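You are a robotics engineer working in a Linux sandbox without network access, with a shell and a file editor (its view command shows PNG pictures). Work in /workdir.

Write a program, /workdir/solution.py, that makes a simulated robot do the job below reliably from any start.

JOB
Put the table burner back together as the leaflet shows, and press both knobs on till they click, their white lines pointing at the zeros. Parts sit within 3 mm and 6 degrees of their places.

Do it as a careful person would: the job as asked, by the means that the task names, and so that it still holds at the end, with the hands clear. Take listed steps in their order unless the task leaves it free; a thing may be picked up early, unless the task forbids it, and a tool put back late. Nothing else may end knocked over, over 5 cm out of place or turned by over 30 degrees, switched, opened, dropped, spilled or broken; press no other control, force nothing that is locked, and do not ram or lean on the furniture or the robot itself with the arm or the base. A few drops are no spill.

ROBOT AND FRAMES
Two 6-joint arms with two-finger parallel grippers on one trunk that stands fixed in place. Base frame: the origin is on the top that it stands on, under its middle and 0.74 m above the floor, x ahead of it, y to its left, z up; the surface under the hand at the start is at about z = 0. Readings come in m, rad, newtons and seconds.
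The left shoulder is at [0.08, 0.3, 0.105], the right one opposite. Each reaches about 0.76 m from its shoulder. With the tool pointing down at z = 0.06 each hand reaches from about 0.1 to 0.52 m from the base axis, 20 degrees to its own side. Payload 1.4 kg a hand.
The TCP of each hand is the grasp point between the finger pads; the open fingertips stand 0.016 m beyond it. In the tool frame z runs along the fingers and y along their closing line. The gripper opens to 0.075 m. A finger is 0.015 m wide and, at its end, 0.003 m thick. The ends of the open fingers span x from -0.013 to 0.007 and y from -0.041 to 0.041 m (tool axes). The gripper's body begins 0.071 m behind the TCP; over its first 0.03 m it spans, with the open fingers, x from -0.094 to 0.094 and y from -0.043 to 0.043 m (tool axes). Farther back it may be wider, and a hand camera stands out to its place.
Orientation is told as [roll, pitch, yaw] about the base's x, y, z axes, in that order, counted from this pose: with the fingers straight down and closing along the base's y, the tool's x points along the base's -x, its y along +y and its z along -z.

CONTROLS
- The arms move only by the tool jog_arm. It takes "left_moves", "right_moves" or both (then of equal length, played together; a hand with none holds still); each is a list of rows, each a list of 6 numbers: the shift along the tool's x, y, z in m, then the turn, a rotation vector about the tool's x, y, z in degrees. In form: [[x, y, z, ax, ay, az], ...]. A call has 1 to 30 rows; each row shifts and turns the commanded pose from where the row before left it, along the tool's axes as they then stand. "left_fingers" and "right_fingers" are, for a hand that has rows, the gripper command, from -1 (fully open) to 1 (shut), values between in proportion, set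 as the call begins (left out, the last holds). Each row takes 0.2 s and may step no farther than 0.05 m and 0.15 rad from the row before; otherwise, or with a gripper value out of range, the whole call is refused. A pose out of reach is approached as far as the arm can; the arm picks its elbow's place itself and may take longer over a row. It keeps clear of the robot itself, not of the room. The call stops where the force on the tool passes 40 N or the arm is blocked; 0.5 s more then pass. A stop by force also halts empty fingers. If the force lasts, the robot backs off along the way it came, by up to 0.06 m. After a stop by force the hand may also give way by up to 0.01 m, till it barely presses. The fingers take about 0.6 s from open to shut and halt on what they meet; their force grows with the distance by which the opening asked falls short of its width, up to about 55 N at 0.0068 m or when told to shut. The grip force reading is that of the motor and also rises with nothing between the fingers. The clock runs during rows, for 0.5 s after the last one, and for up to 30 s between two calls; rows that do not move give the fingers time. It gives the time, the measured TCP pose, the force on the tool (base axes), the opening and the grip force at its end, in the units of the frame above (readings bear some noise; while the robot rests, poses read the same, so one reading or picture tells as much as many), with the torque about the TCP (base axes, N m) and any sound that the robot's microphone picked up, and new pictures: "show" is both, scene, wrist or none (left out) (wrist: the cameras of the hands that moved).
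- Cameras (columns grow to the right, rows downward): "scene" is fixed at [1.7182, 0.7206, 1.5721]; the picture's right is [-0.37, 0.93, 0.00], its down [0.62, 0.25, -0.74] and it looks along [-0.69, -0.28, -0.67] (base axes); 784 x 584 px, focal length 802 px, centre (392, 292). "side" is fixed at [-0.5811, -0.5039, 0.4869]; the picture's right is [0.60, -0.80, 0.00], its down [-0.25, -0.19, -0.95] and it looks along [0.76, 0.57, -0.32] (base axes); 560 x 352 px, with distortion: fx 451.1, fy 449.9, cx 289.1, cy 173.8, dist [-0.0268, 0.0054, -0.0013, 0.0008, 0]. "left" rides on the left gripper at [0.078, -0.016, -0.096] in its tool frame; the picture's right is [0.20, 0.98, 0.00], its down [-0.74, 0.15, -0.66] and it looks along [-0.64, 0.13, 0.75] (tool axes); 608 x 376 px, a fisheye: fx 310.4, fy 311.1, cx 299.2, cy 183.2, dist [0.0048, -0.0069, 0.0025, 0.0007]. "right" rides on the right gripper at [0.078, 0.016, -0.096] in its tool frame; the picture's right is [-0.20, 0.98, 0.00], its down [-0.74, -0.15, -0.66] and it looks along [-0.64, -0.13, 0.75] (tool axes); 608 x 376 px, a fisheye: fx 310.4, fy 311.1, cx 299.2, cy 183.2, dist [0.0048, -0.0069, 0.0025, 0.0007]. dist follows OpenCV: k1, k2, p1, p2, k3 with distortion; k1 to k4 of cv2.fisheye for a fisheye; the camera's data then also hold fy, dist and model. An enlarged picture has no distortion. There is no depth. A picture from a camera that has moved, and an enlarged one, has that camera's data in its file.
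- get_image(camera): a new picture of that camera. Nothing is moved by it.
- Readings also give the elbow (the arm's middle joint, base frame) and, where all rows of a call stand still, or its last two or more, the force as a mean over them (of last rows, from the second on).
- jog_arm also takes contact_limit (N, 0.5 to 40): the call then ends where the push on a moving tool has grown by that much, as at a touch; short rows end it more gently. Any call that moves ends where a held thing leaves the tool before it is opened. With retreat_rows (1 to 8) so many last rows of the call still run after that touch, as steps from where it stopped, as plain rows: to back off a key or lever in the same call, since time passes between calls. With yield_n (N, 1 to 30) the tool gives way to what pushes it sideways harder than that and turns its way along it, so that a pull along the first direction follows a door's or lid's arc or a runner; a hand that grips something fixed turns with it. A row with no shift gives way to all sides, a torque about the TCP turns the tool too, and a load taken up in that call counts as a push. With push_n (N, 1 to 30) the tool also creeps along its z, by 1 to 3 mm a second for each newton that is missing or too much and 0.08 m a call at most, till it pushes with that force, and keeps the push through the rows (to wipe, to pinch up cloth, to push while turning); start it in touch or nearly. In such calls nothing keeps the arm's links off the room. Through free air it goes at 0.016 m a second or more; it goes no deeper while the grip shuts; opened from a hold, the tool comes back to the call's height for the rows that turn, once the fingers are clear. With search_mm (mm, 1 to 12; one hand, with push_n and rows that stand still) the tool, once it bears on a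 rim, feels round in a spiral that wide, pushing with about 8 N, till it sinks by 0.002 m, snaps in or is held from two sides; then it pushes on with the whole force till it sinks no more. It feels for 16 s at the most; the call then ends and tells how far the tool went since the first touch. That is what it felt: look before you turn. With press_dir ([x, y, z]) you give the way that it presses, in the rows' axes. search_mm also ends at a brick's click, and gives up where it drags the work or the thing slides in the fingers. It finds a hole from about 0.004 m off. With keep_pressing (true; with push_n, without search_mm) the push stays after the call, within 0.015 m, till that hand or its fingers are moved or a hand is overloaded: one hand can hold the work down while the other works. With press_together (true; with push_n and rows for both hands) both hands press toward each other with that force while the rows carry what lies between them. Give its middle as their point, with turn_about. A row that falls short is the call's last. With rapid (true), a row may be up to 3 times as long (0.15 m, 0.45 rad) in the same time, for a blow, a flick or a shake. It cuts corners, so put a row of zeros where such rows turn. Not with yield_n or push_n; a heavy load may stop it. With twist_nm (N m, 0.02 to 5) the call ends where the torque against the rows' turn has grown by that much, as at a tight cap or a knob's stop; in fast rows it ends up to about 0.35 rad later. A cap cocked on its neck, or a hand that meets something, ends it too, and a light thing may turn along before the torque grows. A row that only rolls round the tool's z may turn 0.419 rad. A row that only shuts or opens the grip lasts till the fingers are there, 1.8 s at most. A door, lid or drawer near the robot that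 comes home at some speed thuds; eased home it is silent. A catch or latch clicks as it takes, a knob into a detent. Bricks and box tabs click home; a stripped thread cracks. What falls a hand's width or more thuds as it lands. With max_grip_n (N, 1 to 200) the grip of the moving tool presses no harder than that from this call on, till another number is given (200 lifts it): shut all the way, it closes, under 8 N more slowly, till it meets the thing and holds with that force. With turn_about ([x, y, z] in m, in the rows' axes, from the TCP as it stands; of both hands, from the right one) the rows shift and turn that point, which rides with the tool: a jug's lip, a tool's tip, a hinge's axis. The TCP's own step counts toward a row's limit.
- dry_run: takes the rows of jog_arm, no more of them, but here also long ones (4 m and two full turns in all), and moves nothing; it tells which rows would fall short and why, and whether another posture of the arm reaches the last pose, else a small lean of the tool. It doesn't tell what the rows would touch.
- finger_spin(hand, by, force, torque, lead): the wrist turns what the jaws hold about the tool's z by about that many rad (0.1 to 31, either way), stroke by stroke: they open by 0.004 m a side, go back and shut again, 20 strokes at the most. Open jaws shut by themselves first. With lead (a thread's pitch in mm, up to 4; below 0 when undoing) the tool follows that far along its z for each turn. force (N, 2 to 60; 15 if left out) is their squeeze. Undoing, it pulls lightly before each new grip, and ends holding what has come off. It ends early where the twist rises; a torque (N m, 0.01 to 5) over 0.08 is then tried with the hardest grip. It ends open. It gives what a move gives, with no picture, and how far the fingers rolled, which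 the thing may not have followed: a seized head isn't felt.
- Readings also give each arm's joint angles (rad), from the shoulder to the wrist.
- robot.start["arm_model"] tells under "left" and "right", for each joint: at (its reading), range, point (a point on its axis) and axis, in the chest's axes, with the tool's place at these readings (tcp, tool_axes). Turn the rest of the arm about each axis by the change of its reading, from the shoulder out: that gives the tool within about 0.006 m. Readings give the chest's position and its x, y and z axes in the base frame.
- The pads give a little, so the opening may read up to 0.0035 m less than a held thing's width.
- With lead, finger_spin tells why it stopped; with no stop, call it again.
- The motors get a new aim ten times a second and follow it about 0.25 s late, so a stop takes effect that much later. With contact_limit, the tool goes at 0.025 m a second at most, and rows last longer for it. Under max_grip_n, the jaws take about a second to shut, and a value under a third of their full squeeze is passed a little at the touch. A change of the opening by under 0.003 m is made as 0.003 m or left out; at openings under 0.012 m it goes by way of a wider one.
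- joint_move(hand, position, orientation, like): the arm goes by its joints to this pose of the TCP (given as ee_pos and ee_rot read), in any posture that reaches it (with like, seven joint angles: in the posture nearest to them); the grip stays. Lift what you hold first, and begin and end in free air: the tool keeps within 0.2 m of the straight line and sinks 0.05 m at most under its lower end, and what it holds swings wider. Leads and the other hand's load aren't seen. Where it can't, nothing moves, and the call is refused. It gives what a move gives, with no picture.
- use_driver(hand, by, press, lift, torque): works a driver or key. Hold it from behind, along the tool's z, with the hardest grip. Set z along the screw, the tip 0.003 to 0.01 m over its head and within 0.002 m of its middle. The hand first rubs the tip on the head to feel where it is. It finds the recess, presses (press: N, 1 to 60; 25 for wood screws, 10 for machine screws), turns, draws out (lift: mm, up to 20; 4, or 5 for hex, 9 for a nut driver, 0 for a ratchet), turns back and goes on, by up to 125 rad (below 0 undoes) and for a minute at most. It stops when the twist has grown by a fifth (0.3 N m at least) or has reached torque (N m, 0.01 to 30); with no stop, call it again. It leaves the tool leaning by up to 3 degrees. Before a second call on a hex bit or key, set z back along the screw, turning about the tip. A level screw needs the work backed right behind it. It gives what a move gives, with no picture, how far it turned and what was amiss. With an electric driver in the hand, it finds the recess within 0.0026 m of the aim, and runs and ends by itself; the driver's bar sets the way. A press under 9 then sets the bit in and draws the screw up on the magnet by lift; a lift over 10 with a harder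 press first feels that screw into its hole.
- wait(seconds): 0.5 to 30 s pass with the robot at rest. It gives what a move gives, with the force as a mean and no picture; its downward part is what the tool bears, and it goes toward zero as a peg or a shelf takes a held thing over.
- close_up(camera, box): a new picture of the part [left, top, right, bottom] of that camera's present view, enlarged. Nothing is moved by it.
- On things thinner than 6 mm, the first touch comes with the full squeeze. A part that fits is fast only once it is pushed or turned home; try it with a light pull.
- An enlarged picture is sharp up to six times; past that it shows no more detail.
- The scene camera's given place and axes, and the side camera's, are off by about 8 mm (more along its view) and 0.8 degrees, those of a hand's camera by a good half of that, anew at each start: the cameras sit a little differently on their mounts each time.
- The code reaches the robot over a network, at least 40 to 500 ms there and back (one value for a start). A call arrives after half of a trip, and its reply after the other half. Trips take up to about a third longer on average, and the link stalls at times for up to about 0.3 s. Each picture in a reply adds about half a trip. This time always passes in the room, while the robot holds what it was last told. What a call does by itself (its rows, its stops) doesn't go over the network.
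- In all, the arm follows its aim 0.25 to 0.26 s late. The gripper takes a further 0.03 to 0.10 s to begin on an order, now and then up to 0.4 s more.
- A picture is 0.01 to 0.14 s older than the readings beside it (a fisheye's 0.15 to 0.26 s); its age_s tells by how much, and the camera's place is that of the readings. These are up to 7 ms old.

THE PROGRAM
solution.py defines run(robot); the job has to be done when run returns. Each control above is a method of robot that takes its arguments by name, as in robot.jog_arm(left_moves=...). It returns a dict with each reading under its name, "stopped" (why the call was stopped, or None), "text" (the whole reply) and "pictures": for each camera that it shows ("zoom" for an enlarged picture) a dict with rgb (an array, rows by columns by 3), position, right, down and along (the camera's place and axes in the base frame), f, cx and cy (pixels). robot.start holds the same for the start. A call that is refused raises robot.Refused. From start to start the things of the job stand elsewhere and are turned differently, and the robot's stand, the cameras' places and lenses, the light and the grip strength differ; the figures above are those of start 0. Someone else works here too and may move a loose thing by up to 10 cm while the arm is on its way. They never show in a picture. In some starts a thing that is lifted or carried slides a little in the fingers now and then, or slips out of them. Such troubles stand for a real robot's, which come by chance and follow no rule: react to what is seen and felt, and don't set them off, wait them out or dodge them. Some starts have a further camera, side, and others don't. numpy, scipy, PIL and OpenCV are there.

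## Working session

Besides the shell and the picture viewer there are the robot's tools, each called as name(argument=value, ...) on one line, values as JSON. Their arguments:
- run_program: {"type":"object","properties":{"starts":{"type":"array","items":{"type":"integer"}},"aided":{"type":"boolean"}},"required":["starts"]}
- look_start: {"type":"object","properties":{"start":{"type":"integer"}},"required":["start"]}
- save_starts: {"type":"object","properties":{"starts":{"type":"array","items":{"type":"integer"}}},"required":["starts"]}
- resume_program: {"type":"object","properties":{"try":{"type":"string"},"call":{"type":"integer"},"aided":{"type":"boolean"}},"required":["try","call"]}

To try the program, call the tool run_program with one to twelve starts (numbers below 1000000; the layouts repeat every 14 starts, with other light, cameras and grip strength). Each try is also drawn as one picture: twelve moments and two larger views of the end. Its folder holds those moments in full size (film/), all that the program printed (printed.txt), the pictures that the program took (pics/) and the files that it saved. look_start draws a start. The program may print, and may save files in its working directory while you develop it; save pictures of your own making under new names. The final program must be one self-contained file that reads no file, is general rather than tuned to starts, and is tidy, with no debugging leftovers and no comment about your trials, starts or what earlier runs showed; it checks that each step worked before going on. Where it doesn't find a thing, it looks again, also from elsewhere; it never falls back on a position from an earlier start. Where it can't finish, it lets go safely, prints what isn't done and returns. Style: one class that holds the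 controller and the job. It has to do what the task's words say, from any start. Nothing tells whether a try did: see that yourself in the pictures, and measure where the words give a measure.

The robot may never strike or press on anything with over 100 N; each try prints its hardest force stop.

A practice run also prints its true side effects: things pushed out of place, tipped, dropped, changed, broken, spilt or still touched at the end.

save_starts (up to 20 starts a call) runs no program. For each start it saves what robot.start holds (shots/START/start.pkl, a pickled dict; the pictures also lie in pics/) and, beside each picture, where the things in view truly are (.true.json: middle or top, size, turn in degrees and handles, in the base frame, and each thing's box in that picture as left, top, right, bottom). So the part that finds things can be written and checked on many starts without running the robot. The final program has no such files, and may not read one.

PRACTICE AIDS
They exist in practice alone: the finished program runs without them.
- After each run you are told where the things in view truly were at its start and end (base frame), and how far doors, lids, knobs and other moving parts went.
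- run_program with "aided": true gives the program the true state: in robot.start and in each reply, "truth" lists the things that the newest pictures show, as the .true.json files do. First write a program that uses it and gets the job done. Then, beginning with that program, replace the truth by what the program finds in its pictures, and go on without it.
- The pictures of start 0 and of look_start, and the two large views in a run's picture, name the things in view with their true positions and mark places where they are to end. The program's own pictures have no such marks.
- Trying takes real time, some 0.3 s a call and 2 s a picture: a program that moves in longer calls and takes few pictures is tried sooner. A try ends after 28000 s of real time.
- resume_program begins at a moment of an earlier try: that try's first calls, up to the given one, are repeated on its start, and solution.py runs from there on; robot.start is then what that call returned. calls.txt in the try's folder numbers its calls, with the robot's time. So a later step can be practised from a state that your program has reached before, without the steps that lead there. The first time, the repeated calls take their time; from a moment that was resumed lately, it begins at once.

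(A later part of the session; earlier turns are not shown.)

```bash
cd /workdir && cat src/i_plan.py src/j_work.py
```

```text
    # ------------------------------------------------------------ planning

    @staticmethod
    def hover(kind, grip):
        """How far over its grip a hand is clear of the part."""
        return kind.height - grip.tip + 12 * MM

    def strain(self, arm, tool, hover):
        """The cost of reaching a pose from above; it is higher near poses at which something went wrong."""
        spare = self.spare(arm, drawn_back(tool, hover))
        if spare > 0:
            spare = min(spare, self.spare(arm, tool))
        if spare <= 0:
            return np.inf
        likeness = sum(np.exp(-(((tool - other) / [0.7, 0.7, 0.7, 25 * MM]) ** 2).sum()) for other in self.mishaps)
        return 0.1 / spare + 2 * likeness * (1 + likeness)

    def squeeze(self, arm, tool, grip, part, in_seat=False):
        """The cost of having the open hand close to other things; seats leave room for the fingertips."""
        points = hand_points(arm, grip.opening)
        ends, points = points[:, 2], carry(tool, points)
        gap = min((self.gap(points, part) + 10 * MM * in_seat * (ends > 5 * MM)).min(),
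                  (points[:, 2] - TRAY_FLOOR + 12 * MM * (ends > -10 * MM)).min())
        if gap < 2 * MM:
            return np.inf
        rims = [max(2 * MM, clearance(TRAY, tray, points).min()) for tray in self.trays]
        return sum((5 * MM / each) ** 2 for each in [gap] + rims)

    def holds(self, part, frame, in_seat=False, among=None):
        """For each hand and grip, or those of the given holds, the best tool pose for a part at this pose."""
        result = []
        pairs = product(self.arms, part.kind.grips) if among is None else [(hold.arm, hold.grip) for hold in among]
        for arm, grip in pairs:
            tools = [frame @ spin @ grip.pose for spin in part.kind.turns if grip.firm or not in_seat]
            strains = [self.strain(arm, tool, self.hover(part.kind, grip)) + grip.cost / 2 for tool in tools]
            best = Record(arm=arm, grip=grip, tool=None, cost=np.inf)
            for index in np.argsort(strains):
                if strains[index] < best.cost:
                    cost = strains[index] + self.squeeze(arm, tools[index], grip, part, in_seat)
                    if cost < best.cost:
                        best.tool, best.cost = tools[index], cost
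            if best.cost < np.inf:
                result.append(best)
        return sorted(result, key=lambda hold: hold.cost)

    @staticmethod
    def cheapest(part, picks, places, seat=None):
        """The move by the hand and grip that do best at both ends; its cost is infinite if there is none."""
        moves = [Record(part=part, seat=seat, arm=pick.arm, grip=pick.grip, pick=pick.tool, place=place.tool,
                        cost=pick.cost + place.cost)
                 for pick, place in product(picks, places) if pick.arm is place.arm and pick.grip is place.grip]
        return min(moves, key=lambda move: move.cost, default=Record(cost=np.inf))

    def free_spots(self, part, near, suits=lambda spot: True):
        """Some poses, as near a point as may be, at which a part stands on bare ground and clear of all else."""
        feet = [arm.foot for arm in self.arms] + [np.zeros(3)]
        heights = find_bare_ground(self.surveys, self.trays, feet)
        kind, places = part.kind, GROUND[::3, ::3].reshape(-1, 3)
        yaws = [0] if kind.round else yaw_of(part.pose) + np.arange(0, kind.period - DEG, 30 * DEG)
        taken, spots = [], []
        for place in places[np.argsort(np.linalg.norm(places - near, axis=1))[:3000]]:
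            if len(taken) == 7 or any(np.linalg.norm(place - other) < 40 * MM for other in taken):
                continue
            found = []
            for yaw in yaws:
                hull = carry(level_pose(place, yaw), kind.hull)
                height = sample(heights, ground_cells(hull[hull[:, 2] < 15 * MM])).max()
                if (np.isfinite(height) and self.gap(hull + UP * height, part).min() > 12 * MM
                        and np.linalg.norm(hull[:, None] - feet, axis=-1).min() > 0.095 + kind.radius / 3
                        and suits(level_pose(place, yaw))):
                    found.append(level_pose(place + UP * height, yaw))
            taken, spots = taken + [place] * bool(found), spots + found
        return spots

    @staticmethod
    def crowding(part, kind, frame):
        """How near a part, once it is lifted a little, comes to one of a kind at a pose."""
        top = part.kind.hull * [1, 1, 0] + UP * (part.kind.height + 3 * MM)
        return clearance(kind.shape, frame, carry(part.pose, top)).min()

    def free_seats(self, kind):
        return without(kind.seats, *(part.seat for part in self.fitted))

    def plan(self, kind):
        """The next move for a kind of part: to a free seat, part of the way there, or of what stands in the way."""
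        seats = self.free_seats(kind)
        parts = self.stock(kind, len(seats))
        picks = [self.holds(part, part.pose) for part in parts]
        places = [self.holds(parts[0], self.burner() @ seat, in_seat=True) for seat in seats]
        costs = np.array([[min(self.cheapest(None, pick, place).cost, 6) for place in places] for pick in picks])
        order = min(permutations(range(len(seats))), key=lambda order: costs[range(len(seats)), order].sum())
        index = np.argmin(costs[range(len(seats)), order] - [200 * part.pose[2, 3].round(2) for part in parts])
        part, pick, place = parts[index], picks[index], places[order[index]]
        moves = [self.cheapest(part, pick, place, seats[order[index]])]
        if moves[0].cost > 6:
            moves += self.relays(part, pick, place)
        for other in without(self.loose, part):
            room = self.crowding(part, other.kind, other.pose)
            if room < 1 * MM:
                moves = self.clearings(other, part) or moves
                break
            if room < 40 * MM and min(move.cost for move in moves) > 12:
                moves += self.clearings(other, part)
        move = min(moves, key=lambda move: move.cost)
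        if move.cost == np.inf:
            raise RuntimeError(f"no hand can take a {kind.name} to its place")
        return move

    def relays(self, part, picks, places):
        """Moves that put a part down again, to be taken on by the other hand or in another grip."""
        between = (self.arms[0].foot + self.arms[1].foot) / 2 + (0.08, 0, 0)
        moves = []
        for spot in self.free_spots(part, between) + self.free_spots(part, part.pose[:3, 3])[:12]:
            moves.append(self.cheapest(part, picks, self.holds(part, spot, among=picks[:8])))
            if moves[-1].cost < np.inf:
                moves[-1].cost += self.cheapest(part, self.holds(part, spot, among=places[:8]), places).cost + 1
        return moves

    def clearings(self, part, wanted):
        """Moves that take a part out of the way of the wanted one."""
        picks, room = self.holds(part, part.pose), self.crowding(wanted, part.kind, part.pose) + 25 * MM
        spots = self.free_spots(part, part.pose[:3, 3], lambda spot: self.crowding(wanted, part.kind, spot) > room)
        moves = [self.cheapest(part, picks, self.holds(part, spot, among=picks[:8])) for spot in spots]
        moves = [move for move in moves if move.cost < np.inf]
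        for move in moves:
            spot = move.place @ move.grip.hold
            move.cost += 10 + 5 * distance(spot, part.pose) + sum(
                self.crowding(other, part.kind, spot) < 15 * MM for other in without(self.loose, part))
        return moves

    # ------------------------------------------------------------ working

    def approach(self, arm, tool, opening=None):
        """Travels to a pose, or as far over it as is clear of all that stands on the table."""
        outline = self.outline(arm, opening or self.opening(arm))
        self.travel(arm, self.raised(arm, stance_of(arm, tool), outline, 0.07), opening)

    def aim(self, move, view, spread):
        """Measures the part that is to be picked up, and corrects the move's grip by it."""
        part, kind, planned = move.part, move.part.kind, move.pick @ move.grip.hold
        seen = sight(view, kind, part.pose, spread, self.screens(view, part), any_yaw=True)
        if seen.score < GOOD_PART:
            self.loose = without(self.loose, part)
            self.missing.append(part)
            raise RuntimeError(f"the {kind.name} isn't where it was seen before")
        part.pose = levelled(seen.pose) if tilt_of(seen.pose) < 3.5 * DEG else seen.pose
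        tool = turned_like(kind, part.pose, planned) @ move.grip.pose
        cost = self.strain(move.arm, tool, self.hover(kind, move.grip)) + self.squeeze(move.arm, tool, move.grip, part)
        if cost == np.inf or np.linalg.norm(turn_vector(inverse(move.pick) @ tool)) > 15 * DEG:
            raise RuntimeError(f"the {kind.name} needs another grip")
        move.pick = tool

    def pick_up(self, move):
        arm, grip, kind = move.arm, move.grip, move.part.kind
        hover = self.hover(kind, grip)
        self.approach(arm, drawn_back(move.pick, hover + 15 * MM), grip.opening)
        view = self.survey(arm)
        move.part = next((part for part in self.rivals(move.part) if part.kind is kind), None)
        if move.part is None:
            raise RuntimeError(f"another part was taken for the {kind.name}")
        self.aim(move, view, spread_of((6, 6, 3), (2, 2, 4)))
        self.settle(arm, drawn_back(move.pick, hover), 2 * MM)
        self.aim(move, self.look(arm, carry(move.part.pose, kind.hull)), spread_of(2.5, (2, 2, 3)))
        self.follow(arm, [drawn_back(move.pick, hover - 7 * MM)])
        if self.lower(arm, move.pick) > 3.5 * MM:
            self.follow(arm, [drawn_back(move.pick, hover)], 10 * MM)
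            raise RuntimeError(f"the fingers met something over the {kind.name}")
        self.set_fingers(arm, 0)
        if abs(self.opening(arm) + 0.8 * MM - grip.width) > 3.5 * MM:
            self.set_fingers(arm, grip.opening)
            self.follow(arm, [drawn_back(move.pick, hover)], 10 * MM)
            raise RuntimeError(f"the fingers missed the {kind.name}")
        arm.load, arm.grip, arm.hold = move.part, grip, grip.hold
        self.loose = without(self.loose, move.part)

    def let_go(self, arm):
        """Opens the fingers a little and lifts them off the part, which then counts as loose."""
        part, tool = arm.load, self.tool(arm)
        part.pose, arm.load = levelled(tool @ arm.hold), None
        self.loose.append(part)
        self.set_fingers(arm, self.opening(arm) + 10 * MM)
        self.follow(arm, [drawn_back(tool, self.hover(part.kind, arm.grip))] * 2, 10 * MM)
        self.loosen(arm)
        return part

    def put_down(self, arm, tool):
        """Sets the held part on the ground where the planned grip would have it at this tool pose."""
        spot = tool @ arm.grip.hold
        self.approach(arm, shifted(tool, UP * 25 * MM))
        self.sight_load(self.look(arm, carry(self.tool(arm) @ arm.hold, arm.load.kind.hull)))
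        tool = spot @ inverse(arm.hold)
        self.settle(arm, shifted(tool, UP * 18 * MM), 2 * MM)
        self.lower(arm, shifted(tool, -UP * 5 * MM))
        self.let_go(arm)

    def put_aside(self, arm):
        """Sets the held part down near where it came from."""
        part = arm.load
        holds = [hold for spot in self.free_spots(part, part.pose[:3, 3])
                 for hold in self.holds(part, spot, among=[Record(arm=arm, grip=arm.grip)])]
        if not holds:
            raise RuntimeError(f"there is no room to put the {part.kind.name} down")
        self.put_down(arm, min(holds, key=lambda hold: hold.cost + 10 * distance(hold.tool, part.pose)).tool)

    def seating_tool(self, arm, seat, height):
        """The tool pose that has the held part this high over its seat."""
        seated = turned_like(arm.load.kind, self.burner() @ seat, self.tool(arm) @ arm.hold)
        return shifted(seated, UP * height) @ inverse(arm.hold)

    def misfit(self, kind, seat, frame):
        """The twist from a seat to a part at this pose."""
        return pose_twist(inverse(turned_like(kind, self.burner() @ seat, frame)) @ frame)

    def measure(self, arm, seat):
        """Looks at the held part and the burner, and gives the twist from the seat to the part."""
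        kind = arm.load.kind
        view = self.look_at_seat(arm, kind, seat)
        if not self.sight_load(view):
            raise RuntimeError(f"the {kind.name} can't be made out in the hand")
        if not (self.sight_burner(view) or self.sight_burner(self.look(arm))):
            raise RuntimeError("the burner can't be made out")
        return self.misfit(kind, seat, self.tool(arm) @ arm.hold)

    def press(self, arm, force, **options):
        """Presses straight down and eases off again, and tells whether something clicked."""
        down = (-self.tool(arm)[2, :3]).tolist()
        self.jog(arm, np.zeros((10, 6)), push_n=force, press_dir=down, **options)
        heard = str(self.reading.get("heard"))
        self.jog(arm, np.zeros((8, 6)), push_n=2, press_dir=down)
        self.loosen(arm)
        return "snap" in heard or "click" in heard

    def insert(self, arm, seat):
        """Lines the held part up and sinks it into its seat, and tells whether it went in."""
        kind = arm.load.kind
        for _ in range(3):
            self.settle(arm, self.seating_tool(arm, seat, kind.depth + 5 * MM))
            if np.all(np.abs(self.measure(arm, seat)) < spread_of((1.2, 1.2, 99), 2)):
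                break
        self.follow(arm, [self.seating_tool(arm, seat, kind.depth + 1.5 * MM)])
        self.lower(arm, self.seating_tool(arm, seat, kind.depth - 2.5 * MM))
        if kind is KNOB:
            return self.press(arm, 30) or self.press(arm, 30, search_mm=5) or self.measure(arm, seat)[2] < 1.5 * MM
        self.lower(arm, self.seating_tool(arm, seat, -2 * MM))
        entered = min(kind.depth - 2 * MM, 5 * MM)
        if self.measure(arm, seat)[2] < entered:
            return True
        self.press(arm, 8, search_mm=4)
        return self.measure(arm, seat)[2] < entered

    def put_in(self, move):
        arm, seat, kind = move.arm, move.seat, move.part.kind
        self.approach(arm, shifted(move.place, UP * (kind.depth + 20 * MM)))
        self.measure(arm, seat)
        if not any(self.insert(arm, seat) for _ in range(2)):
            raise RuntimeError(f"the {kind.name} didn't go home")
        part = self.let_go(arm)
        part.seat, self.loose = seat, without(self.loose, part)
        self.fitted.append(part)
        if not self.sits_right(arm, part):
            self.unchecked.append(part)
        if not self.due():
            self.unchecked += self.uppermost()

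    def sits_right(self, arm, part):
        """Whether a hand's camera shows a fitted part in its seat."""
        view = self.look_at_seat(arm, part.kind, part.seat)
        if not (self.sight_burner(view) or self.sight_burner(self.look(arm))):
            return False
        seated = turned_like(part.kind, self.burner() @ part.seat, part.pose)
        seen = sight(self.locate(view), part.kind, seated, spread_of(2, 3), self.screens(view, part))
        misfit = self.misfit(part.kind, part.seat, seen.pose)
        return seen.score > GOOD_PART and np.all(np.abs(misfit) < spread_of(2.8, (2.5, 2.5, 5)))

    def review(self, part):
        """Looks at a fitted part from several sides; if it isn't in its seat, it has to be fitted again."""
        right = any(self.sits_right(arm, part) for arm in self.overlooks(part.pose))
        self.unchecked = without(self.unchecked, part)
        if not right:
            self.fitted = without(self.fitted, part)
            self.missing.append(part)
            raise RuntimeError(f"the {part.kind.name} doesn't sit right")

    def carry_out(self, move):
        """Makes a move, and remembers the pose at which it goes wrong, if it does."""
        attempted = move.pick
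        try:
            self.pick_up(move)
            attempted = move.place
            if move.seat is None:
                self.put_down(move.arm, move.place)
            else:
                self.put_in(move)
        except RuntimeError:
            self.mishaps.append(attempted)
            raise

    def due(self):
        """The kinds of the parts still to be fitted, in their order."""
        return [kind for kind in KINDS for _ in self.free_seats(kind)]

    def step(self):
        """Does the one thing that is needed next."""
        for arm in self.arms:
            if not arm.calibrated:
                return self.calibrate(arm)
            if arm.load:
                return self.put_aside(arm)
        if self.unchecked:
            return self.review(self.unchecked[0])
        return self.carry_out(self.plan(self.due()[0]))

    def attempt(self, action, *arguments):
        try:
            action(*arguments)
        except (RuntimeError, self.robot.Refused) as setback:
            print(f"Setback: {setback}.")

    def withdraw(self, arm):
        """Lets a part that is still held down onto what is under it, and takes the hand clear of the work."""
        if arm.load:
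            self.lower(arm, shifted(self.tool(arm), -UP * (self.tool(arm) @ arm.hold)[2, 3]))
            self.let_go(arm)
        self.park(arm)

    def work(self):
        most, stalled = 0, 0
        try:
            while (self.due() or self.unchecked) and stalled < PATIENCE:
                self.attempt(self.step)
                most, stalled = (len(self.fitted), 0) if len(self.fitted) > most else (most, stalled + 1)
        finally:
            for arm in self.arms:
                if arm.load:
                    self.attempt(self.put_aside, arm)
                self.attempt(self.withdraw, arm)
            undone = [f"{kind.name} not fitted" for kind in self.due()]
            undone += [f"{part.kind.name} not checked" for part in self.unchecked]
            print("Not done: " + ", ".join(undone) + "." if undone else "The burner is put together.")


def run(robot):
    BurnerJob(robot).work()
```

```bash
cd /workdir && cat src/f_arm.py src/e_find.py
```

```text
# ---------------------------------------------------------------- arm kinematics

JOINTS = [0, 1, 3, 4, 5, 6]
# Standard errors of what an arm's readings don't tell: each joint's offset and give, the twist of
# the arm's foot, the lasting twist of its tool and the play that changes with posture and load.
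PLAY = spread_of(0.8, 0.2)
ARM_DOUBT = np.r_[np.array([1, 1, 1, 2.5, 2.5, 1.5]) * DEG, [0.005] * 6,
                  spread_of(6, 0.6), spread_of(1.2, 0.5), PLAY]


def make_arm(start, hand):
    model, chest = start["arm_model"][hand], pose(start["chest position"], np.transpose(start["chest axes"]))
    points = carry(chest, np.array(model["point"])[JOINTS])
    axes = np.array(model["axis"])[JOINTS] @ chest[:3, :3].T
    axes /= np.linalg.norm(axes, axis=1, keepdims=True)
    home = chest @ pose(model["tcp"], Rotation.from_matrix(np.transpose(model["tool_axes"])).as_matrix())
    wrist = points[5] + axes[5] * ((points[4] - points[5]) @ axes[5])
    arm = Record(hand=hand, side=np.sign(points[0, 1]), points=points, axes=axes, home=home,
                 at=np.array(model["at"])[JOINTS], limits=np.array(model["range"])[JOINTS],
                 foot=points[0] * [1, 1, 0], wrist=carry(inverse(home), wrist),
                 shoulder=np.linalg.norm((points[1] - points[0])[:2]),
                 links=np.linalg.norm(np.diff([*points[1:4], wrist], axis=0), axis=1))
    arm.home_angles, ways = link_angles(arm, home)
    arm.signs = np.sign((ways * axes).sum(1))
    return arm


def link_angles(arm, tool):
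    """The angles between the links that put the tool at a pose, and the axes they are counted about."""
    wrist, pointing = carry(tool, arm.wrist) - arm.foot, tool[:3, 2]
    azimuth = np.arctan2(wrist[1], wrist[0])
    out, side = heading(azimuth), heading(azimuth + np.pi / 2)
    lean = np.arctan2(pointing @ out, -pointing[2])
    fifth = out * np.cos(lean) + UP * np.sin(lean)
    upper, fore, last = arm.links
    ahead = wrist @ out - last * np.sin(lean) - arm.shoulder
    above = wrist[2] + last * np.cos(lean) - arm.points[1, 2]
    span, slope = np.hypot(ahead, above), np.arctan2(ahead, above)
    first = slope - np.arccos(np.clip((upper ** 2 + span ** 2 - fore ** 2) / (2 * upper * span), -1, 1))
    second = slope + np.arccos(np.clip((fore ** 2 + span ** 2 - upper ** 2) / (2 * fore * span), -1, 1))
    roll = np.arctan2(fifth @ tool[:3, 1], -fifth @ tool[:3, 0])
    angles = [azimuth, first, second - first, -lean - second, np.arcsin(pointing @ side), roll]
    return np.array(angles), np.array([UP, side, side, side, fifth, pointing])


def joints_of(arm, tool):
    return arm.at + arm.signs * (link_angles(arm, tool)[0] - arm.home_angles)


def tool_of(arm, joints):
    result = arm.home
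    for point, axis, angle in zip(arm.points[::-1], arm.axes[::-1], (joints - arm.at)[::-1]):
        axes = turn(axis * angle)
        result = pose(point - axes @ point, axes) @ result
    return result


def true_tool(arm, errors, joints):
    """Where the tool truly is at these joint readings."""
    bent = joints + errors[:6] + errors[6:12] * (joints - arm.at)
    return twist_pose(errors[12:18]) @ tool_of(arm, bent) @ twist_pose(errors[18:24] + errors[24:])


def joint_readings(arm, errors, tool):
    """The joint readings at which the tool truly has this pose."""
    foot, tip = twist_pose(errors[12:18]), twist_pose(errors[18:24] + errors[24:])
    bent = joints_of(arm, inverse(foot) @ tool @ inverse(tip))
    return arm.at + (bent - errors[:6] - arm.at) / (1 + errors[6:12])


def stance_pose(arm, azimuth, radius, height, lean=0.0, aside=0.0, roll=0.0):
    """A tool pose given about the arm's foot; lean tips the fingers outward."""
    axes = turn(UP * azimuth) @ turn([0, -lean, 0]) @ turn([aside, 0, 0]) @ turn(UP * roll) @ TOOL_DOWN
    return pose(arm.foot + heading(azimuth) * radius + UP * height, axes)


def stance_of(arm, tool):
    x, y, z = tool[:3, 3] - arm.foot
    azimuth = np.arctan2(y, x)
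    pitch, aside, roll = Rotation.from_matrix(turn(-UP * azimuth) @ tool[:3, :3] @ TOOL_DOWN).as_euler("YXZ")
    return np.array([azimuth, np.hypot(x, y), z, -pitch, aside, roll])


def ease(arm, joints):
    """Roughly how many radians a posture has to spare; below zero the arm can't take it.

    The hand counts as four balls (camera, palm and fingertips) that have to clear the arm's own upper
    arm and flared foot, and the other arm.
    """
    azimuth, pitch, bend = (arm.home_angles + arm.signs * (joints - arm.at))[:3]
    room = min(np.minimum(joints - arm.limits[:, 0], arm.limits[:, 1] - joints).min() - 0.02,
               0.5 * (bend - 0.3), 3 * (85 * DEG + azimuth * arm.side))
    if room <= 0:
        return room
    balls = np.array([(77, -18 * arm.side, -131, 70), (-21, 0, -64, 99), (0, 30, -5, 53), (0, -30, -5, 53)]) * MM
    middles = carry(tool_of(arm, joints), balls[:, :3]) - arm.foot
    x, y, z = middles.T
    upper = heading(azimuth) * np.sin(pitch) + UP * np.cos(pitch)
    offsets = middles - heading(azimuth) * arm.shoulder - UP * arm.points[1, 2]
    gaps = [np.linalg.norm(offsets - np.outer(np.maximum(offsets @ upper, 0), upper), axis=1),
            np.linalg.norm(np.maximum([np.abs(x), np.abs(y) - 0.086 + 0.6 * z, z - 0.1], 0), axis=0),
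            np.hypot(x, y + 2 * arm.foot[1]) - 45 * MM]
    return min(room, 8 * (gaps - balls[:, 3]).min())


def hand_points(arm, opening):
    """Points on the hand's surface, in the tool frame."""
    fingers = zoom(finger_corners(opening)[:, :, [0, 1, 2, 3, 4, 0]], (1, 19 / 7, 16 / 6, 1), order=1)
    palm = [(x, y, -56) for x in range(-90, 11, 10) for y in range(-50, 51, 10)]
    motors = [(-80, y, z) for y in (-25, 25) for z in (-100, -140)] + [(-110, 0, -170)]
    housing = (95, -20 * arm.side, -115) + 28 * np.vstack([np.eye(3), -np.eye(3), [[0.6, 0, 0.8]]])
    return np.vstack([fingers.reshape(-1, 3), np.vstack([palm, motors, housing]) * MM])


def drawn_back(tool, length):
    """A tool pose moved as nearly upward as the fingers can slide past what lies between them."""
    way = UP - tool[2, 1] * tool[:3, 1]
    return shifted(tool, way / np.linalg.norm(way) * length)


# ---------------------------------------------------------------- finding things

CELL = 1.5 * MM
GROUND_CELL = 4 * MM
GROUND = np.dstack(np.meshgrid(np.arange(0.06, 0.72, GROUND_CELL), np.arange(-0.84, 0.84, GROUND_CELL), 0))


def has_tint(rgb, tint):
    red, green, blue = np.moveaxis(rgb.astype(np.float32) + 8, -1, 0)
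    is_red = (red > 1.35 * green) & (red - green > 2.5 * (green - blue))
    is_yellow = (green > 1.45 * blue) & (red > green) & ~is_red
    return {"red": is_red, "yellow": is_yellow, "grey": ~(is_red | is_yellow | (blue > 1.3 * red))}[tint]


def plane_ahead(view, height):
    """A level frame in the middle of what a camera sees at this height."""
    ahead = view.camera[:3, 2] * [1, 1, 0]
    x, y, _ = view.camera[:3, 3] + 0.22 * ahead / np.linalg.norm(ahead)
    return pose((x, y, height))


def plan_view(view, plane, half=0.3, cell=CELL):
    """The picture laid on a frame's ground plane: the cells' places, their pixels and which are seen."""
    steps = np.arange(-half, half, cell)
    places = carry(plane, np.dstack(np.meshgrid(steps, steps, 0)))
    points = carry(inverse(view.camera), places)
    seen = in_sight(view, points.reshape(-1, 3)).reshape(len(steps), -1)
    return places, project(view, points), seen


def strongest(response, count, floor, apart=15):
    peaks = np.argwhere((response == cv2.dilate(response, np.ones((apart, apart)))) & (response > floor))
    return [tuple(peak) for peak in peaks[np.argsort(-response[tuple(peaks.T)])[:count]]]


def correlate(image, offsets, values):
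    """For every cell, the mean of the image at the offsets (in cells), weighted by the values."""
    half = int(np.abs(offsets[:, :2]).max()) + 1
    kernel = np.zeros((2 * half + 1, 2 * half + 1), np.float32)
    column, row = np.round(offsets[:, :2]).astype(int).T + half
    np.add.at(kernel, (row, column), values / len(offsets))
    return cv2.filter2D(image.astype(np.float32), -1, kernel, borderType=cv2.BORDER_CONSTANT)


def propose(view, kind, plane, half=0.3, cell=CELL):
    """Rough poses, each with its strength, at which a part of this kind may stand on a plane."""
    places, pixels, seen = plan_view(view, plane @ pose(UP * kind.top), half, cell)
    tone = sample(view.tone, pixels)
    gradient = cv2.Sobel(tone, -1, 1, 0) + 1j * cv2.Sobel(tone, -1, 0, 1)
    field = (gradient ** 2).sum(-1)
    field = seen * field / (np.abs(field) + 0.5)
    field = [cv2.GaussianBlur(part, (0, 0), 0.8) for part in (field.real, field.imag)]
    tinted = has_tint(sample(view.rgb, pixels), kind.tint)
    level = (np.abs(kind.shape.points[:, 2] - kind.top) < 0.2 * MM) & (kind.shape.tangents[:, 2] == 0)
    yaws = np.arange(0, kind.period, cell / 0.024) if kind is SUPPORT else [0.0]
    responses = []
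    for yaw in yaws:
        frame = level_pose((0, 0, 0), yaw)
        points = carry(frame, kind.shape.points[level]) / cell
        across = -(carry(frame, kind.shape.tangents[level]) @ [1, 1j, 0]) ** 2
        outline = correlate(field[0], points, across.real) + correlate(field[1], points, across.imag)
        if kind is KNOB:
            outline = 0.5 * outline + correlate(tinted, 0.8 * points, 0.4) - correlate(tinted, 1.5 * points, 0.8)
        responses.append(outline * correlate(tinted, carry(frame, kind.face) / cell, 1.0) ** 2)
    best = np.argmax(responses, axis=0)
    response = np.max(responses, axis=0) * (np.linalg.norm(places - view.camera[:3, 3], axis=-1) < 0.44)
    return [(response[peak], pose(places[peak], plane[:3, :3]) @ level_pose(-UP * kind.top, yaws[best[peak]]))
            for peak in strongest(response, 5, 0.1)]


def colours_at(view, points, screens=()):
    return sample(view.rgb, project(view, points[in_sight(view, points, screens)]))


def has_its_colour(view, part, screens=()):
    face = colours_at(view, carry(inverse(view.camera) @ part.pose, part.kind.face), screens)
    return len(face) > 3 and has_tint(face, part.kind.tint).mean() > 0.5


def right_way_round(view, kind, frame):
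    """Whether a knob at this pose (camera frame) has its white line at the right end; other parts always pass."""
    if kind is not KNOB:
        return True
    stripe = shape(line((0, 6, 24.6), (0, 15, 24.6), 1)).points
    white, plain = (np.log(colours_at(view, carry(frame, stripe * [1, end, 1])) + 20.0) @ [-1, 2, 0] for end in (1, -1))
    return min(len(white), len(plain)) < 3 or white.mean() > plain.mean() + 0.1


def sight(view, kind, guess, spread, screens=(), any_yaw=False):
    """The best fit of a part near a guessed pose, with both poses in the base frame."""
    yaws = np.arange(12) * 30 * DEG if any_yaw and kind is KNOB else [0.0]
    spread = np.r_[spread[:5], 12 * DEG if len(yaws) > 1 else 1e-3 if kind.round else spread[5]]
    fits = [fit_shape(view, kind.shape, inverse(view.camera) @ guess @ level_pose((0, 0, 0), yaw), spread,
                      screens=screens) for yaw in yaws]
    for fit in fits:
        fit.score *= right_way_round(view, kind, fit.pose) * min(1, fit.count / (0.2 * len(kind.shape.points)))
    best = max(fits, key=lambda fit: fit.score)
    return Record(kind=kind, pose=view.camera @ best.pose, score=best.score, merit=(best.score - 0.3) * best.count)


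def shows(view, kind, frame, screens=()):
    """Whether most of a part at this pose would be in the picture."""
    return in_sight(view, carry(inverse(view.camera) @ frame, kind.hull), screens).mean() > 0.55


def clutter(view, part):
    """How much of the ground around a part, or of a cap's smooth top, is crossed by edges."""
    frame = inverse(view.camera) @ part.pose
    pixels = project(view, carry(frame, part.kind.shape.points))
    normals = np.array([heading(angle)[:2] for angle in np.arange(0, 360, 6) * DEG])
    outline = pixels[np.argmax(pixels @ normals.T, axis=0)]
    scale = view.focal[0] * MM / np.linalg.norm(frame[:3, 3])
    shares = []
    for margin in (7, -11) if "cap" in part.kind.name else (7,):
        probes = outline + margin * scale * normals
        seen = inside(view, probes) & (sample(view.mask, probes) == 0)
        edges = edge_peaks(view, probes, normals, int(3 * scale) + 1)[1].max(1) > 0.5
        shares.append(edges[seen].mean() if seen.mean() > 0.3 else 1.0)
    return max(shares)


def find_parts(view, screens=(), known=()):
    """The parts that stand upright and clear on a tray or the table."""
    guesses = [(kind, guess) for kind in KINDS for _, guess in propose(view, kind, plane_ahead(view, TRAY_FLOOR))]
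    found = [sight(view, kind, guess, spread_of((3, 3, 2), (0.5, 0.5, 2.5)), screens, any_yaw=True)
             for kind, guess in guesses + [(part.kind, part.pose) for part in known]
             if shows(view, kind, guess, screens)]
    return [part for part in found if part.score > 0.45 and has_its_colour(view, part, screens)
            and part.score - 0.5 * clutter(view, part) > 0.3]


def find_strayed(view, kind, screens=(), known=()):
    """The best fits of a part, other than the known ones, that lies under the hand at any height and slant."""
    def possible(frame):
        return (-15 * MM < carry(frame, kind.hull)[:, 2].min() < 0.11
                and all(distance(frame, other) > 20 * MM for other in known))

    tool = view.camera @ view.tool
    middle = tool[:3, 3] + tool[:3, 2] * (40 * MM - tool[2, 3]) / tool[2, 2]
    step = 13 if kind.radius > 50 * MM else 19
    slants = [heading(way) * slant * DEG for slant in range(0, 6 * step, step) for way in
              np.linspace(0, 2 * np.pi, 1 + int(360 / step * np.sin(slant * DEG)), endpoint=False)]
    planes = [pose(middle, turn(slant)) @ pose(UP * offset * MM) for slant in slants for offset in range(-80, 81, 20)]
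    guesses = [guess for plane in planes if (inverse(plane) @ view.camera)[2, 3] > 80 * MM
               for guess in propose(view, kind, plane, 0.11 + kind.radius, CELL + kind.radius / 60)
               if possible(guess[1])]
    found = [sight(view, kind, guess, spread_of((4, 4, 7), (6, 6, 4)), screens, any_yaw=True)
             for _, guess in sorted(guesses, key=lambda guess: -guess[0])[:40]]
    found = [part for part in found if possible(part.pose) and has_its_colour(view, part, screens)]
    return sorted(found, key=lambda part: -part.merit)[:4]


def find_trays(views):
    """The poses of the blue trays, one on each side."""
    votes, weights = np.zeros((2, *GROUND.shape[:2]))
    for view in views:
        points = carry(inverse(view.camera), GROUND + UP * 12 * MM)
        weight = view.ground * np.linalg.norm(points, axis=-1) ** -6
        blueness = sample(view.tone, project(view, points)) @ [-1, 0, 1]
        votes += weight * np.clip(10 * blueness - 1, -1, 1)
        weights += weight
    blue = votes / np.maximum(weights, 1)
    offsets = np.array(list(product(range(-60, 61), range(-60, 61), [0])))
    yaws = np.arange(-90, 90, 1.5) * DEG
    responses = []
    for yaw in yaws:
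        beyond = (np.abs(offsets @ turn(UP * yaw))[:, :2] * GROUND_CELL - TRAY_HALF).max(1)
        near = beyond < 25 * MM
        responses.append(correlate(blue, offsets[near], np.clip(-beyond[near] / GROUND_CELL, -1, 1)))
    best = np.argmax(responses, axis=0)
    return [level_pose(GROUND[peak], yaws[best[peak]]) for peak in strongest(np.max(responses, axis=0), 2, 0.3, 101)]


def find_bare_ground(views, trays, corners):
    """A map of the ground's height on the trays' floors and on the bare table between trays and corners."""
    bare, patch = np.zeros(GROUND.shape[:2], bool), np.ones((5, 5), np.uint8)
    for view in views:
        tone = sample(view.tone, project(view, carry(inverse(view.camera), GROUND)))
        even = cv2.morphologyEx(tone, cv2.MORPH_GRADIENT, patch).max(-1) < 0.2
        bare |= even & (cv2.erode(view.ground.astype(np.uint8), patch) > 0)
    corners = np.vstack([corners, *(carry(tray, TRAY.points) for tray in trays)])
    between = cv2.fillConvexPoly(np.zeros(bare.shape, np.uint8), cv2.convexHull(ground_cells(corners).astype(int)), 1)
    heights = np.where(bare & (between > 0), 0, np.nan).astype(np.float32)
    for tray in trays:
        beyond = (np.abs(carry(inverse(tray), GROUND))[..., :2] - TRAY_HALF).max(-1)
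        heights[beyond < 6 * MM] = np.nan
        heights[beyond < -12 * MM] = TRAY_FLOOR
    return heights


def ground_cells(points):
    return (points - GROUND[0, 0])[..., :2] / GROUND_CELL


def dark_spots(view):
    """Places (base frame) of small dark spots on an even ground at the height of the burner's top."""
    places, pixels, seen = plan_view(view, plane_ahead(view, BURNER_TOP))
    tone = sample(view.tone, pixels).mean(-1)
    core = cv2.GaussianBlur(tone, (0, 0), 1.5)
    rim = np.zeros((23, 23), np.uint8)
    cv2.circle(rim, (11, 11), 10, 1)
    darkness = (cv2.erode(core, rim) - core) * seen
    return np.array([places[peak] for peak in strongest(darkness, 24, 0.25, 13)]).reshape(-1, 3)


def find_burner(view, model, screens=()):
    """The best fit of the burner (camera frame), found by the pattern of its holes and spindles."""
    spots = dark_spots(view)
    marks = np.array([(*mark, 50) for mark in LEG_HOLES + list(SPINDLES.values())]) * MM
    seen, known = spots @ [1, 1j, 0], marks @ [1, 1j, 0]
    matches = {}
    for (a, b), (i, j) in product(combinations(range(len(seen)), 2), permutations(range(len(known)), 2)):
        scale = (seen[b] - seen[a]) / (known[j] - known[i])
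        if 0.8 < abs(scale) < 1.25 and abs(known[j] - known[i]) > 0.1:
            gaps = np.abs((seen[a] + scale * (known - known[i]))[:, None] - seen)
            pairs = tuple((mark, gaps[mark].argmin()) for mark in np.flatnonzero(gaps.min(1) < 12 * MM))
            if len(pairs) >= 4:
                origin = seen[a] - scale * known[i]
                matches[pairs] = level_pose((origin.real, origin.imag, 0), np.angle(scale))
    best = Record(score=0.0, count=0)
    for pairs in sorted(matches, key=len, reverse=True)[:10]:
        mark, spot = np.array(pairs).T
        guess = inverse(view.camera) @ matches[pairs]
        pixels = project(view, carry(inverse(view.camera), spots[spot]))
        twist = least_squares(
            lambda twist: np.r_[(project(view, carry(guess @ twist_pose(twist), marks[mark])) - pixels).ravel(),
                                twist / [0.05, 0.05, 0.015, 0.04, 0.04, 0.2]],
            np.zeros(6), loss="soft_l1").x
        fit = fit_shape(view, model, guess @ twist_pose(twist), spread_of(1.5, 0.8), screens=screens)
        if fit.count > 150 and fit.score > best.score:
            best = fit
    return best


def fit_fingers(view, tool, opening):
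    """The fit of the tool (camera frame) by the outline of its fingers."""
    corners = finger_corners(opening) / MM
    ridges = [line(finger[k, c], finger[k + 1, c], 1) for finger in corners for k in range(5) for c in range(5)]
    tips = [line(finger[k, c - 1], finger[k, c], 0.3) for finger in corners for k in (0, 1) for c in range(5)]
    edges = join(*ridges, *tips).edges
    bare = Record(**{**vars(view), "mask": np.zeros(view.rgb.shape[:2], np.uint8)})
    for doubt in (5 * MM, 2 * MM):
        pixels, normals = edge_normals(view, carry(tool, edges[:, :3] * MM), edges[:, 3:6] @ tool[:3, :3].T)
        mask = hand_mask(view, tool, opening, 0)
        outer = (sample(mask, pixels + 1.8 * normals) < 128) | (sample(mask, pixels - 1.8 * normals) < 128)
        fit = fit_shape(bare, shape(Record(edges=edges[outer])), tool, [doubt] * 3 + [0.03 * DEG] * 3, draws=3000)
        tool = fit.pose
    return fit
```

```bash
cd /workdir && cat dev/ed.py && head -20 src/a_geometry.py && cat dev/t6.py && cat dev/trs.sh && cat dev/tr.py
```

```text
def sub(path, old, new):
    path='/workdir/src/'+path;s=open(path).read(); assert s.count(old)==1,(path,old,s.count(old)); open(path,'w').write(s.replace(old,new))
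def between(path, start, end, new):
    path='/workdir/src/'+path;s=open(path).read(); a=s.index(start); b=s.index(end,a) if end else len(s); open(path,'w').write(s[:a]+new+s[b:])
from itertools import combinations, permutations, product
from types import SimpleNamespace as Record

import cv2
import numpy as np
from scipy.ndimage import zoom
from scipy.optimize import least_squares
from scipy.spatial.transform import Rotation

MM = 0.001
DEG = np.pi / 180
UP = np.array([0.0, 0.0, 1.0])
TOOL_DOWN = np.diag([-1.0, 1.0, -1.0])


# ---------------------------------------------------------------- poses

def turn(vector):
    """Rotation matrix of a rotation vector."""
    return cv2.Rodrigues(np.asarray(vector, float))[0]
"""Offline planner test with perfect sight. usage: t6.py N[:mod] ..."""
from fake import *
import sol
import time,sys
NAMES={k.name:k for k in KINDS};NAMES['gas knob']=KNOB
def short(k): return ''.join(w[:2] for w in k.name.split() if w not in('burner','flame'))
def make(n):
    r=Fake(n);job=BurnerJob(r);T=lay.layout(n)
    b=[t for t in T if t['name']=='table burner'][0];job.state[:3]=*b['centre'][:2],b['yaw']*DEG
    job.trays=[level_pose((*t['centre'][:2],0),(t['yaw']+(0 if t['size'][0]<t['size'][1] else 90))*DEG) for t in T if 'tray' in t['name']]
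    v=Record(tone=np.zeros((8,8,3),np.float32),camera=pose((0,0,1),TOOL_DOWN),fisheye=None,centre=np.array([4,4.]),focal=np.array([1,1.]),ground=np.ones(GROUND.shape[:2],bool))
    job.surveys=[v]
    for t in T:
        if t['name'] in NAMES: job.note(Record(kind=NAMES[t['name']],pose=level_pose((*t['centre'][:2],t['foot_top_z'][0]),t['yaw']*DEG),merit=1))
    return r,job
def play(r,job,disturb=None):
    out=[]
    try:
      while job.due() and len(out)<30:
            if disturb: disturb(job,out)
            m=job.plan(job.due()[0]);a=m.arm;kind=m.part.kind
            out.append(f"{short(kind)}{a.hand[0].upper()}{round(tilt_of(m.pick@pose(axes=TOOL_DOWN))/DEG)}:{m.cost:.1f}"+('w' if kind in(KNOB,SUPPORT) and m.grip.width>.02 else ''))
            job.approach(a,drawn_back(m.pick,job.hover(kind,m.grip)+.015),m.grip.opening);job.follow(a,[m.pick]);a.load,a.grip,a.hold=m.part,m.grip,m.grip.hold;job.loose=without(job.loose,m.part);job.set_fingers(a,m.grip.width)
            job.approach(a,shifted(m.place,UP*(kind.depth+.02)));job.follow(a,[m.place]);p=job.let_go(a)
            if m.seat is None: out[-1]+='>(%d,%d,%d)'%tuple(p.pose[:3,3]/MM)
            else: p.seat=m.seat;job.fitted.append(p);job.loose=without(job.loose,p)
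    except Exception as e:
        import traceback;out.append('FAIL '+repr(e)+('' if isinstance(e,RuntimeError) else traceback.format_exc()[-700:]))
    return out
if __name__=='__main__':
  for n in map(int,sys.argv[1:]):
    t0=time.time();r,job=make(n);out=play(r,job)
    print(n,' '.join(out),f'rows {r.rows} {time.time()-t0:.0f}s',flush=True)
#!/bin/bash
# usage: trs.sh 013 23 25 ...   (traces + final job pickles, two at a time)
export OMP_NUM_THREADS=1 OPENBLAS_NUM_THREADS=1
r=$1; shift; cd /workdir/dev; echo "$@" | tr ' ' '\n' | xargs -P2 -I{} sh -c "python tr.py ${r}_start{} 0 9999 -j > tr/${r}_{}.txt 2>&1"
"""Replays a run with the run's own solution.py and prints a compact trace. usage: trace.py run [from] [to]"""
import sys,glob,types
from rep import *
import rep
def module(run):
    src=open(glob.glob(f'/workdir/runs/{run}/solution.py')[0]).read()
    m=types.ModuleType('m');exec(compile(src,'solution.py','exec'),m.__dict__);return m
def f1(a): return '['+' '.join(f'{x:.1f}' for x in a)+']'
class _P(pickle.Pickler):
    def persistent_id(s,o): return s.ids.get(id(o))
def consts(m):
    d={}
    for i,k in enumerate(m.KINDS):
        d['k',i]=k
        for j,x in enumerate(k.seats): d['s',i,j]=x
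        for j,x in enumerate(k.grips): d['g',i,j]=x
    return d
def snap(m,job,path):
    d={k:v for k,v in vars(job).items() if k!='robot' and not callable(v)}
    d['surveys']=[Record(**{k:x for k,x in vars(v).items() if k!='tone'}) for v in job.surveys]
    with open(path,'wb') as f:
        p=_P(f);p.ids={id(v):k for k,v in consts(m).items()};p.dump(d)
def unsnap(path):
    import sol
    u=pickle.Unpickler(open(path,'rb'));c=consts(sol)
    class U_(pickle.Unpickler):
        def persistent_load(s,k): return c[k]
    job=object.__new__(sol.BurnerJob);vars(job).update(U_(open(path,'rb')).load())
    for v in job.surveys: v.tone=np.log(cv2.GaussianBlur(v.rgb.astype(np.float32),(0,0),.7)+20)
    return job
def trace(run,lo=0,hi=1e9,jogs=False,quiet=False):
    m=module(run);L=load(run);R=Replay(L);job=m.BurnerJob(R);rec=[]
    def P(*a):
        if lo<=R.n<=hi and not quiet: print(R.n,*a)
        if R.n>hi: raise End()
    last={}
    ofs=m.fit_shape
    def fs(*a,**k):
        last['fit']=f=ofs(*a,**k);return f
    m.fit_shape=fs
    def hook(name,after,before=None):
        o=getattr(job,name,None)
        if o is None: return
        def w(*a,**k):
            b=before(*a,**k) if before else None
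            r=o(*a,**k);after(r,b,*a,**k);return r
        setattr(job,name,w)
    def a_jog(r,b,arm,rows,opening=None,**o):
        rd=job.reading;h=arm.hand
        odd=[f'{k}: {v}' for k,v in rd.items() if not any(k.startswith(p) for p in('left_','right_','chest','time','text','pictures','truth','stopped','head','stops so','left joints','right joints'))]
        if jogs or rd['stopped'] or odd:
            P('    jog',len(rows),o or '',f1(job.tool(arm)[:3,3]/MM),'F',rd[h+'_contact_force'],'op',rd[h+'_opening'],rd[h+'_finger_force'],(rd['stopped'] or '')[:110],str(odd)[:250] if odd else '')
    hook('jog',a_jog)
    hook('plan',lambda r,b,kind:P('PLAN',kind.name,r.arm.hand,f'cost {r.cost:.1f} w{r.grip.width/MM:.0f}','relay' if r.seat is None else '',*[(m.stance_of(r.arm,t)/[DEG,MM,MM,DEG,DEG,DEG]).round().astype(int) for t in(r.pick,r.place)],'t',job.reading['time']))
    hook('pick_up',lambda r,b,mv:P('  picked opening',job.opening(mv.arm)))
    def a_load(r,b,v):
        r=r is not False
        f=last['fit'];last['load']=f'load {f.score:.2f}/{f.count} d{f1(pose_twist(v.arm.hold@inverse(b))/U)}' if r else f'load LOST {f.score:.2f}'
        rec.append(Record(n=R.n,what='load',view=v,kind=v.arm.load.kind.name,pose=f.pose,ok=r,score=f.score))
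        if not r: P(last['load'])
    hook('sight_load',a_load,lambda v:v.arm.hold)
    def a_b(r,b,v):
        f=last['fit'];g=inverse(v.camera)@job.burner()
        last['b']=f'burner {"" if r else "FAIL "}{f.score:.2f}/{f.count} d{f1((pose_twist(inverse(v.tool)@g@inverse(b)@v.tool)/U)[:3])}'
        rec.append(Record(n=R.n,what='burner',view=v,pose=g,ok=r,score=f.score,fitted=[(p.kind.name,p.seat) for p in job.fitted],held=bool(v.arm.load)))
        if not v.arm.load: P('  ',last['b'])
    hook('sight_burner',a_b,lambda v:inverse(v.camera)@job.burner())
    hook('measure',lambda r,b,*a,**k:P('  off',f1(r/U),last['load'],last.get('b')))
    hook('sits_right',lambda r,b,arm,p:P('  sits',p.kind.name,r,round(last['sight'].score,2),f1(job.misfit(p.kind,p.seat,last['sight'].pose)/U)))
    osi=m.sight
    def si(*a,**k):
        last['sight']=r=osi(*a,**k);return r
    m.sight=si
    hook('aim',lambda r,b,mv,v,sp:P(f"  aim {last['sight'].score:.2f}",f1((mv.part.pose-b)[:3,3]/MM),'z',round(mv.part.pose[2,3]/MM,1)),lambda mv,v,sp:mv.part.pose)
    def pr(*a):
        P('PRINT',*a);snap(m,job,f'tr/{run}_{R.n}.pkl')
    m.print=pr
    try: job.work()
    except End as e: pass
    except RuntimeError as e: print('END',R.n,e)
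    return job,rec,L
if __name__=='__main__':
    a=sys.argv[1:];j='-j' in a;a=[x for x in a if x!='-j']
    trace(a[0],*map(int,a[1:]),jogs=j)
```

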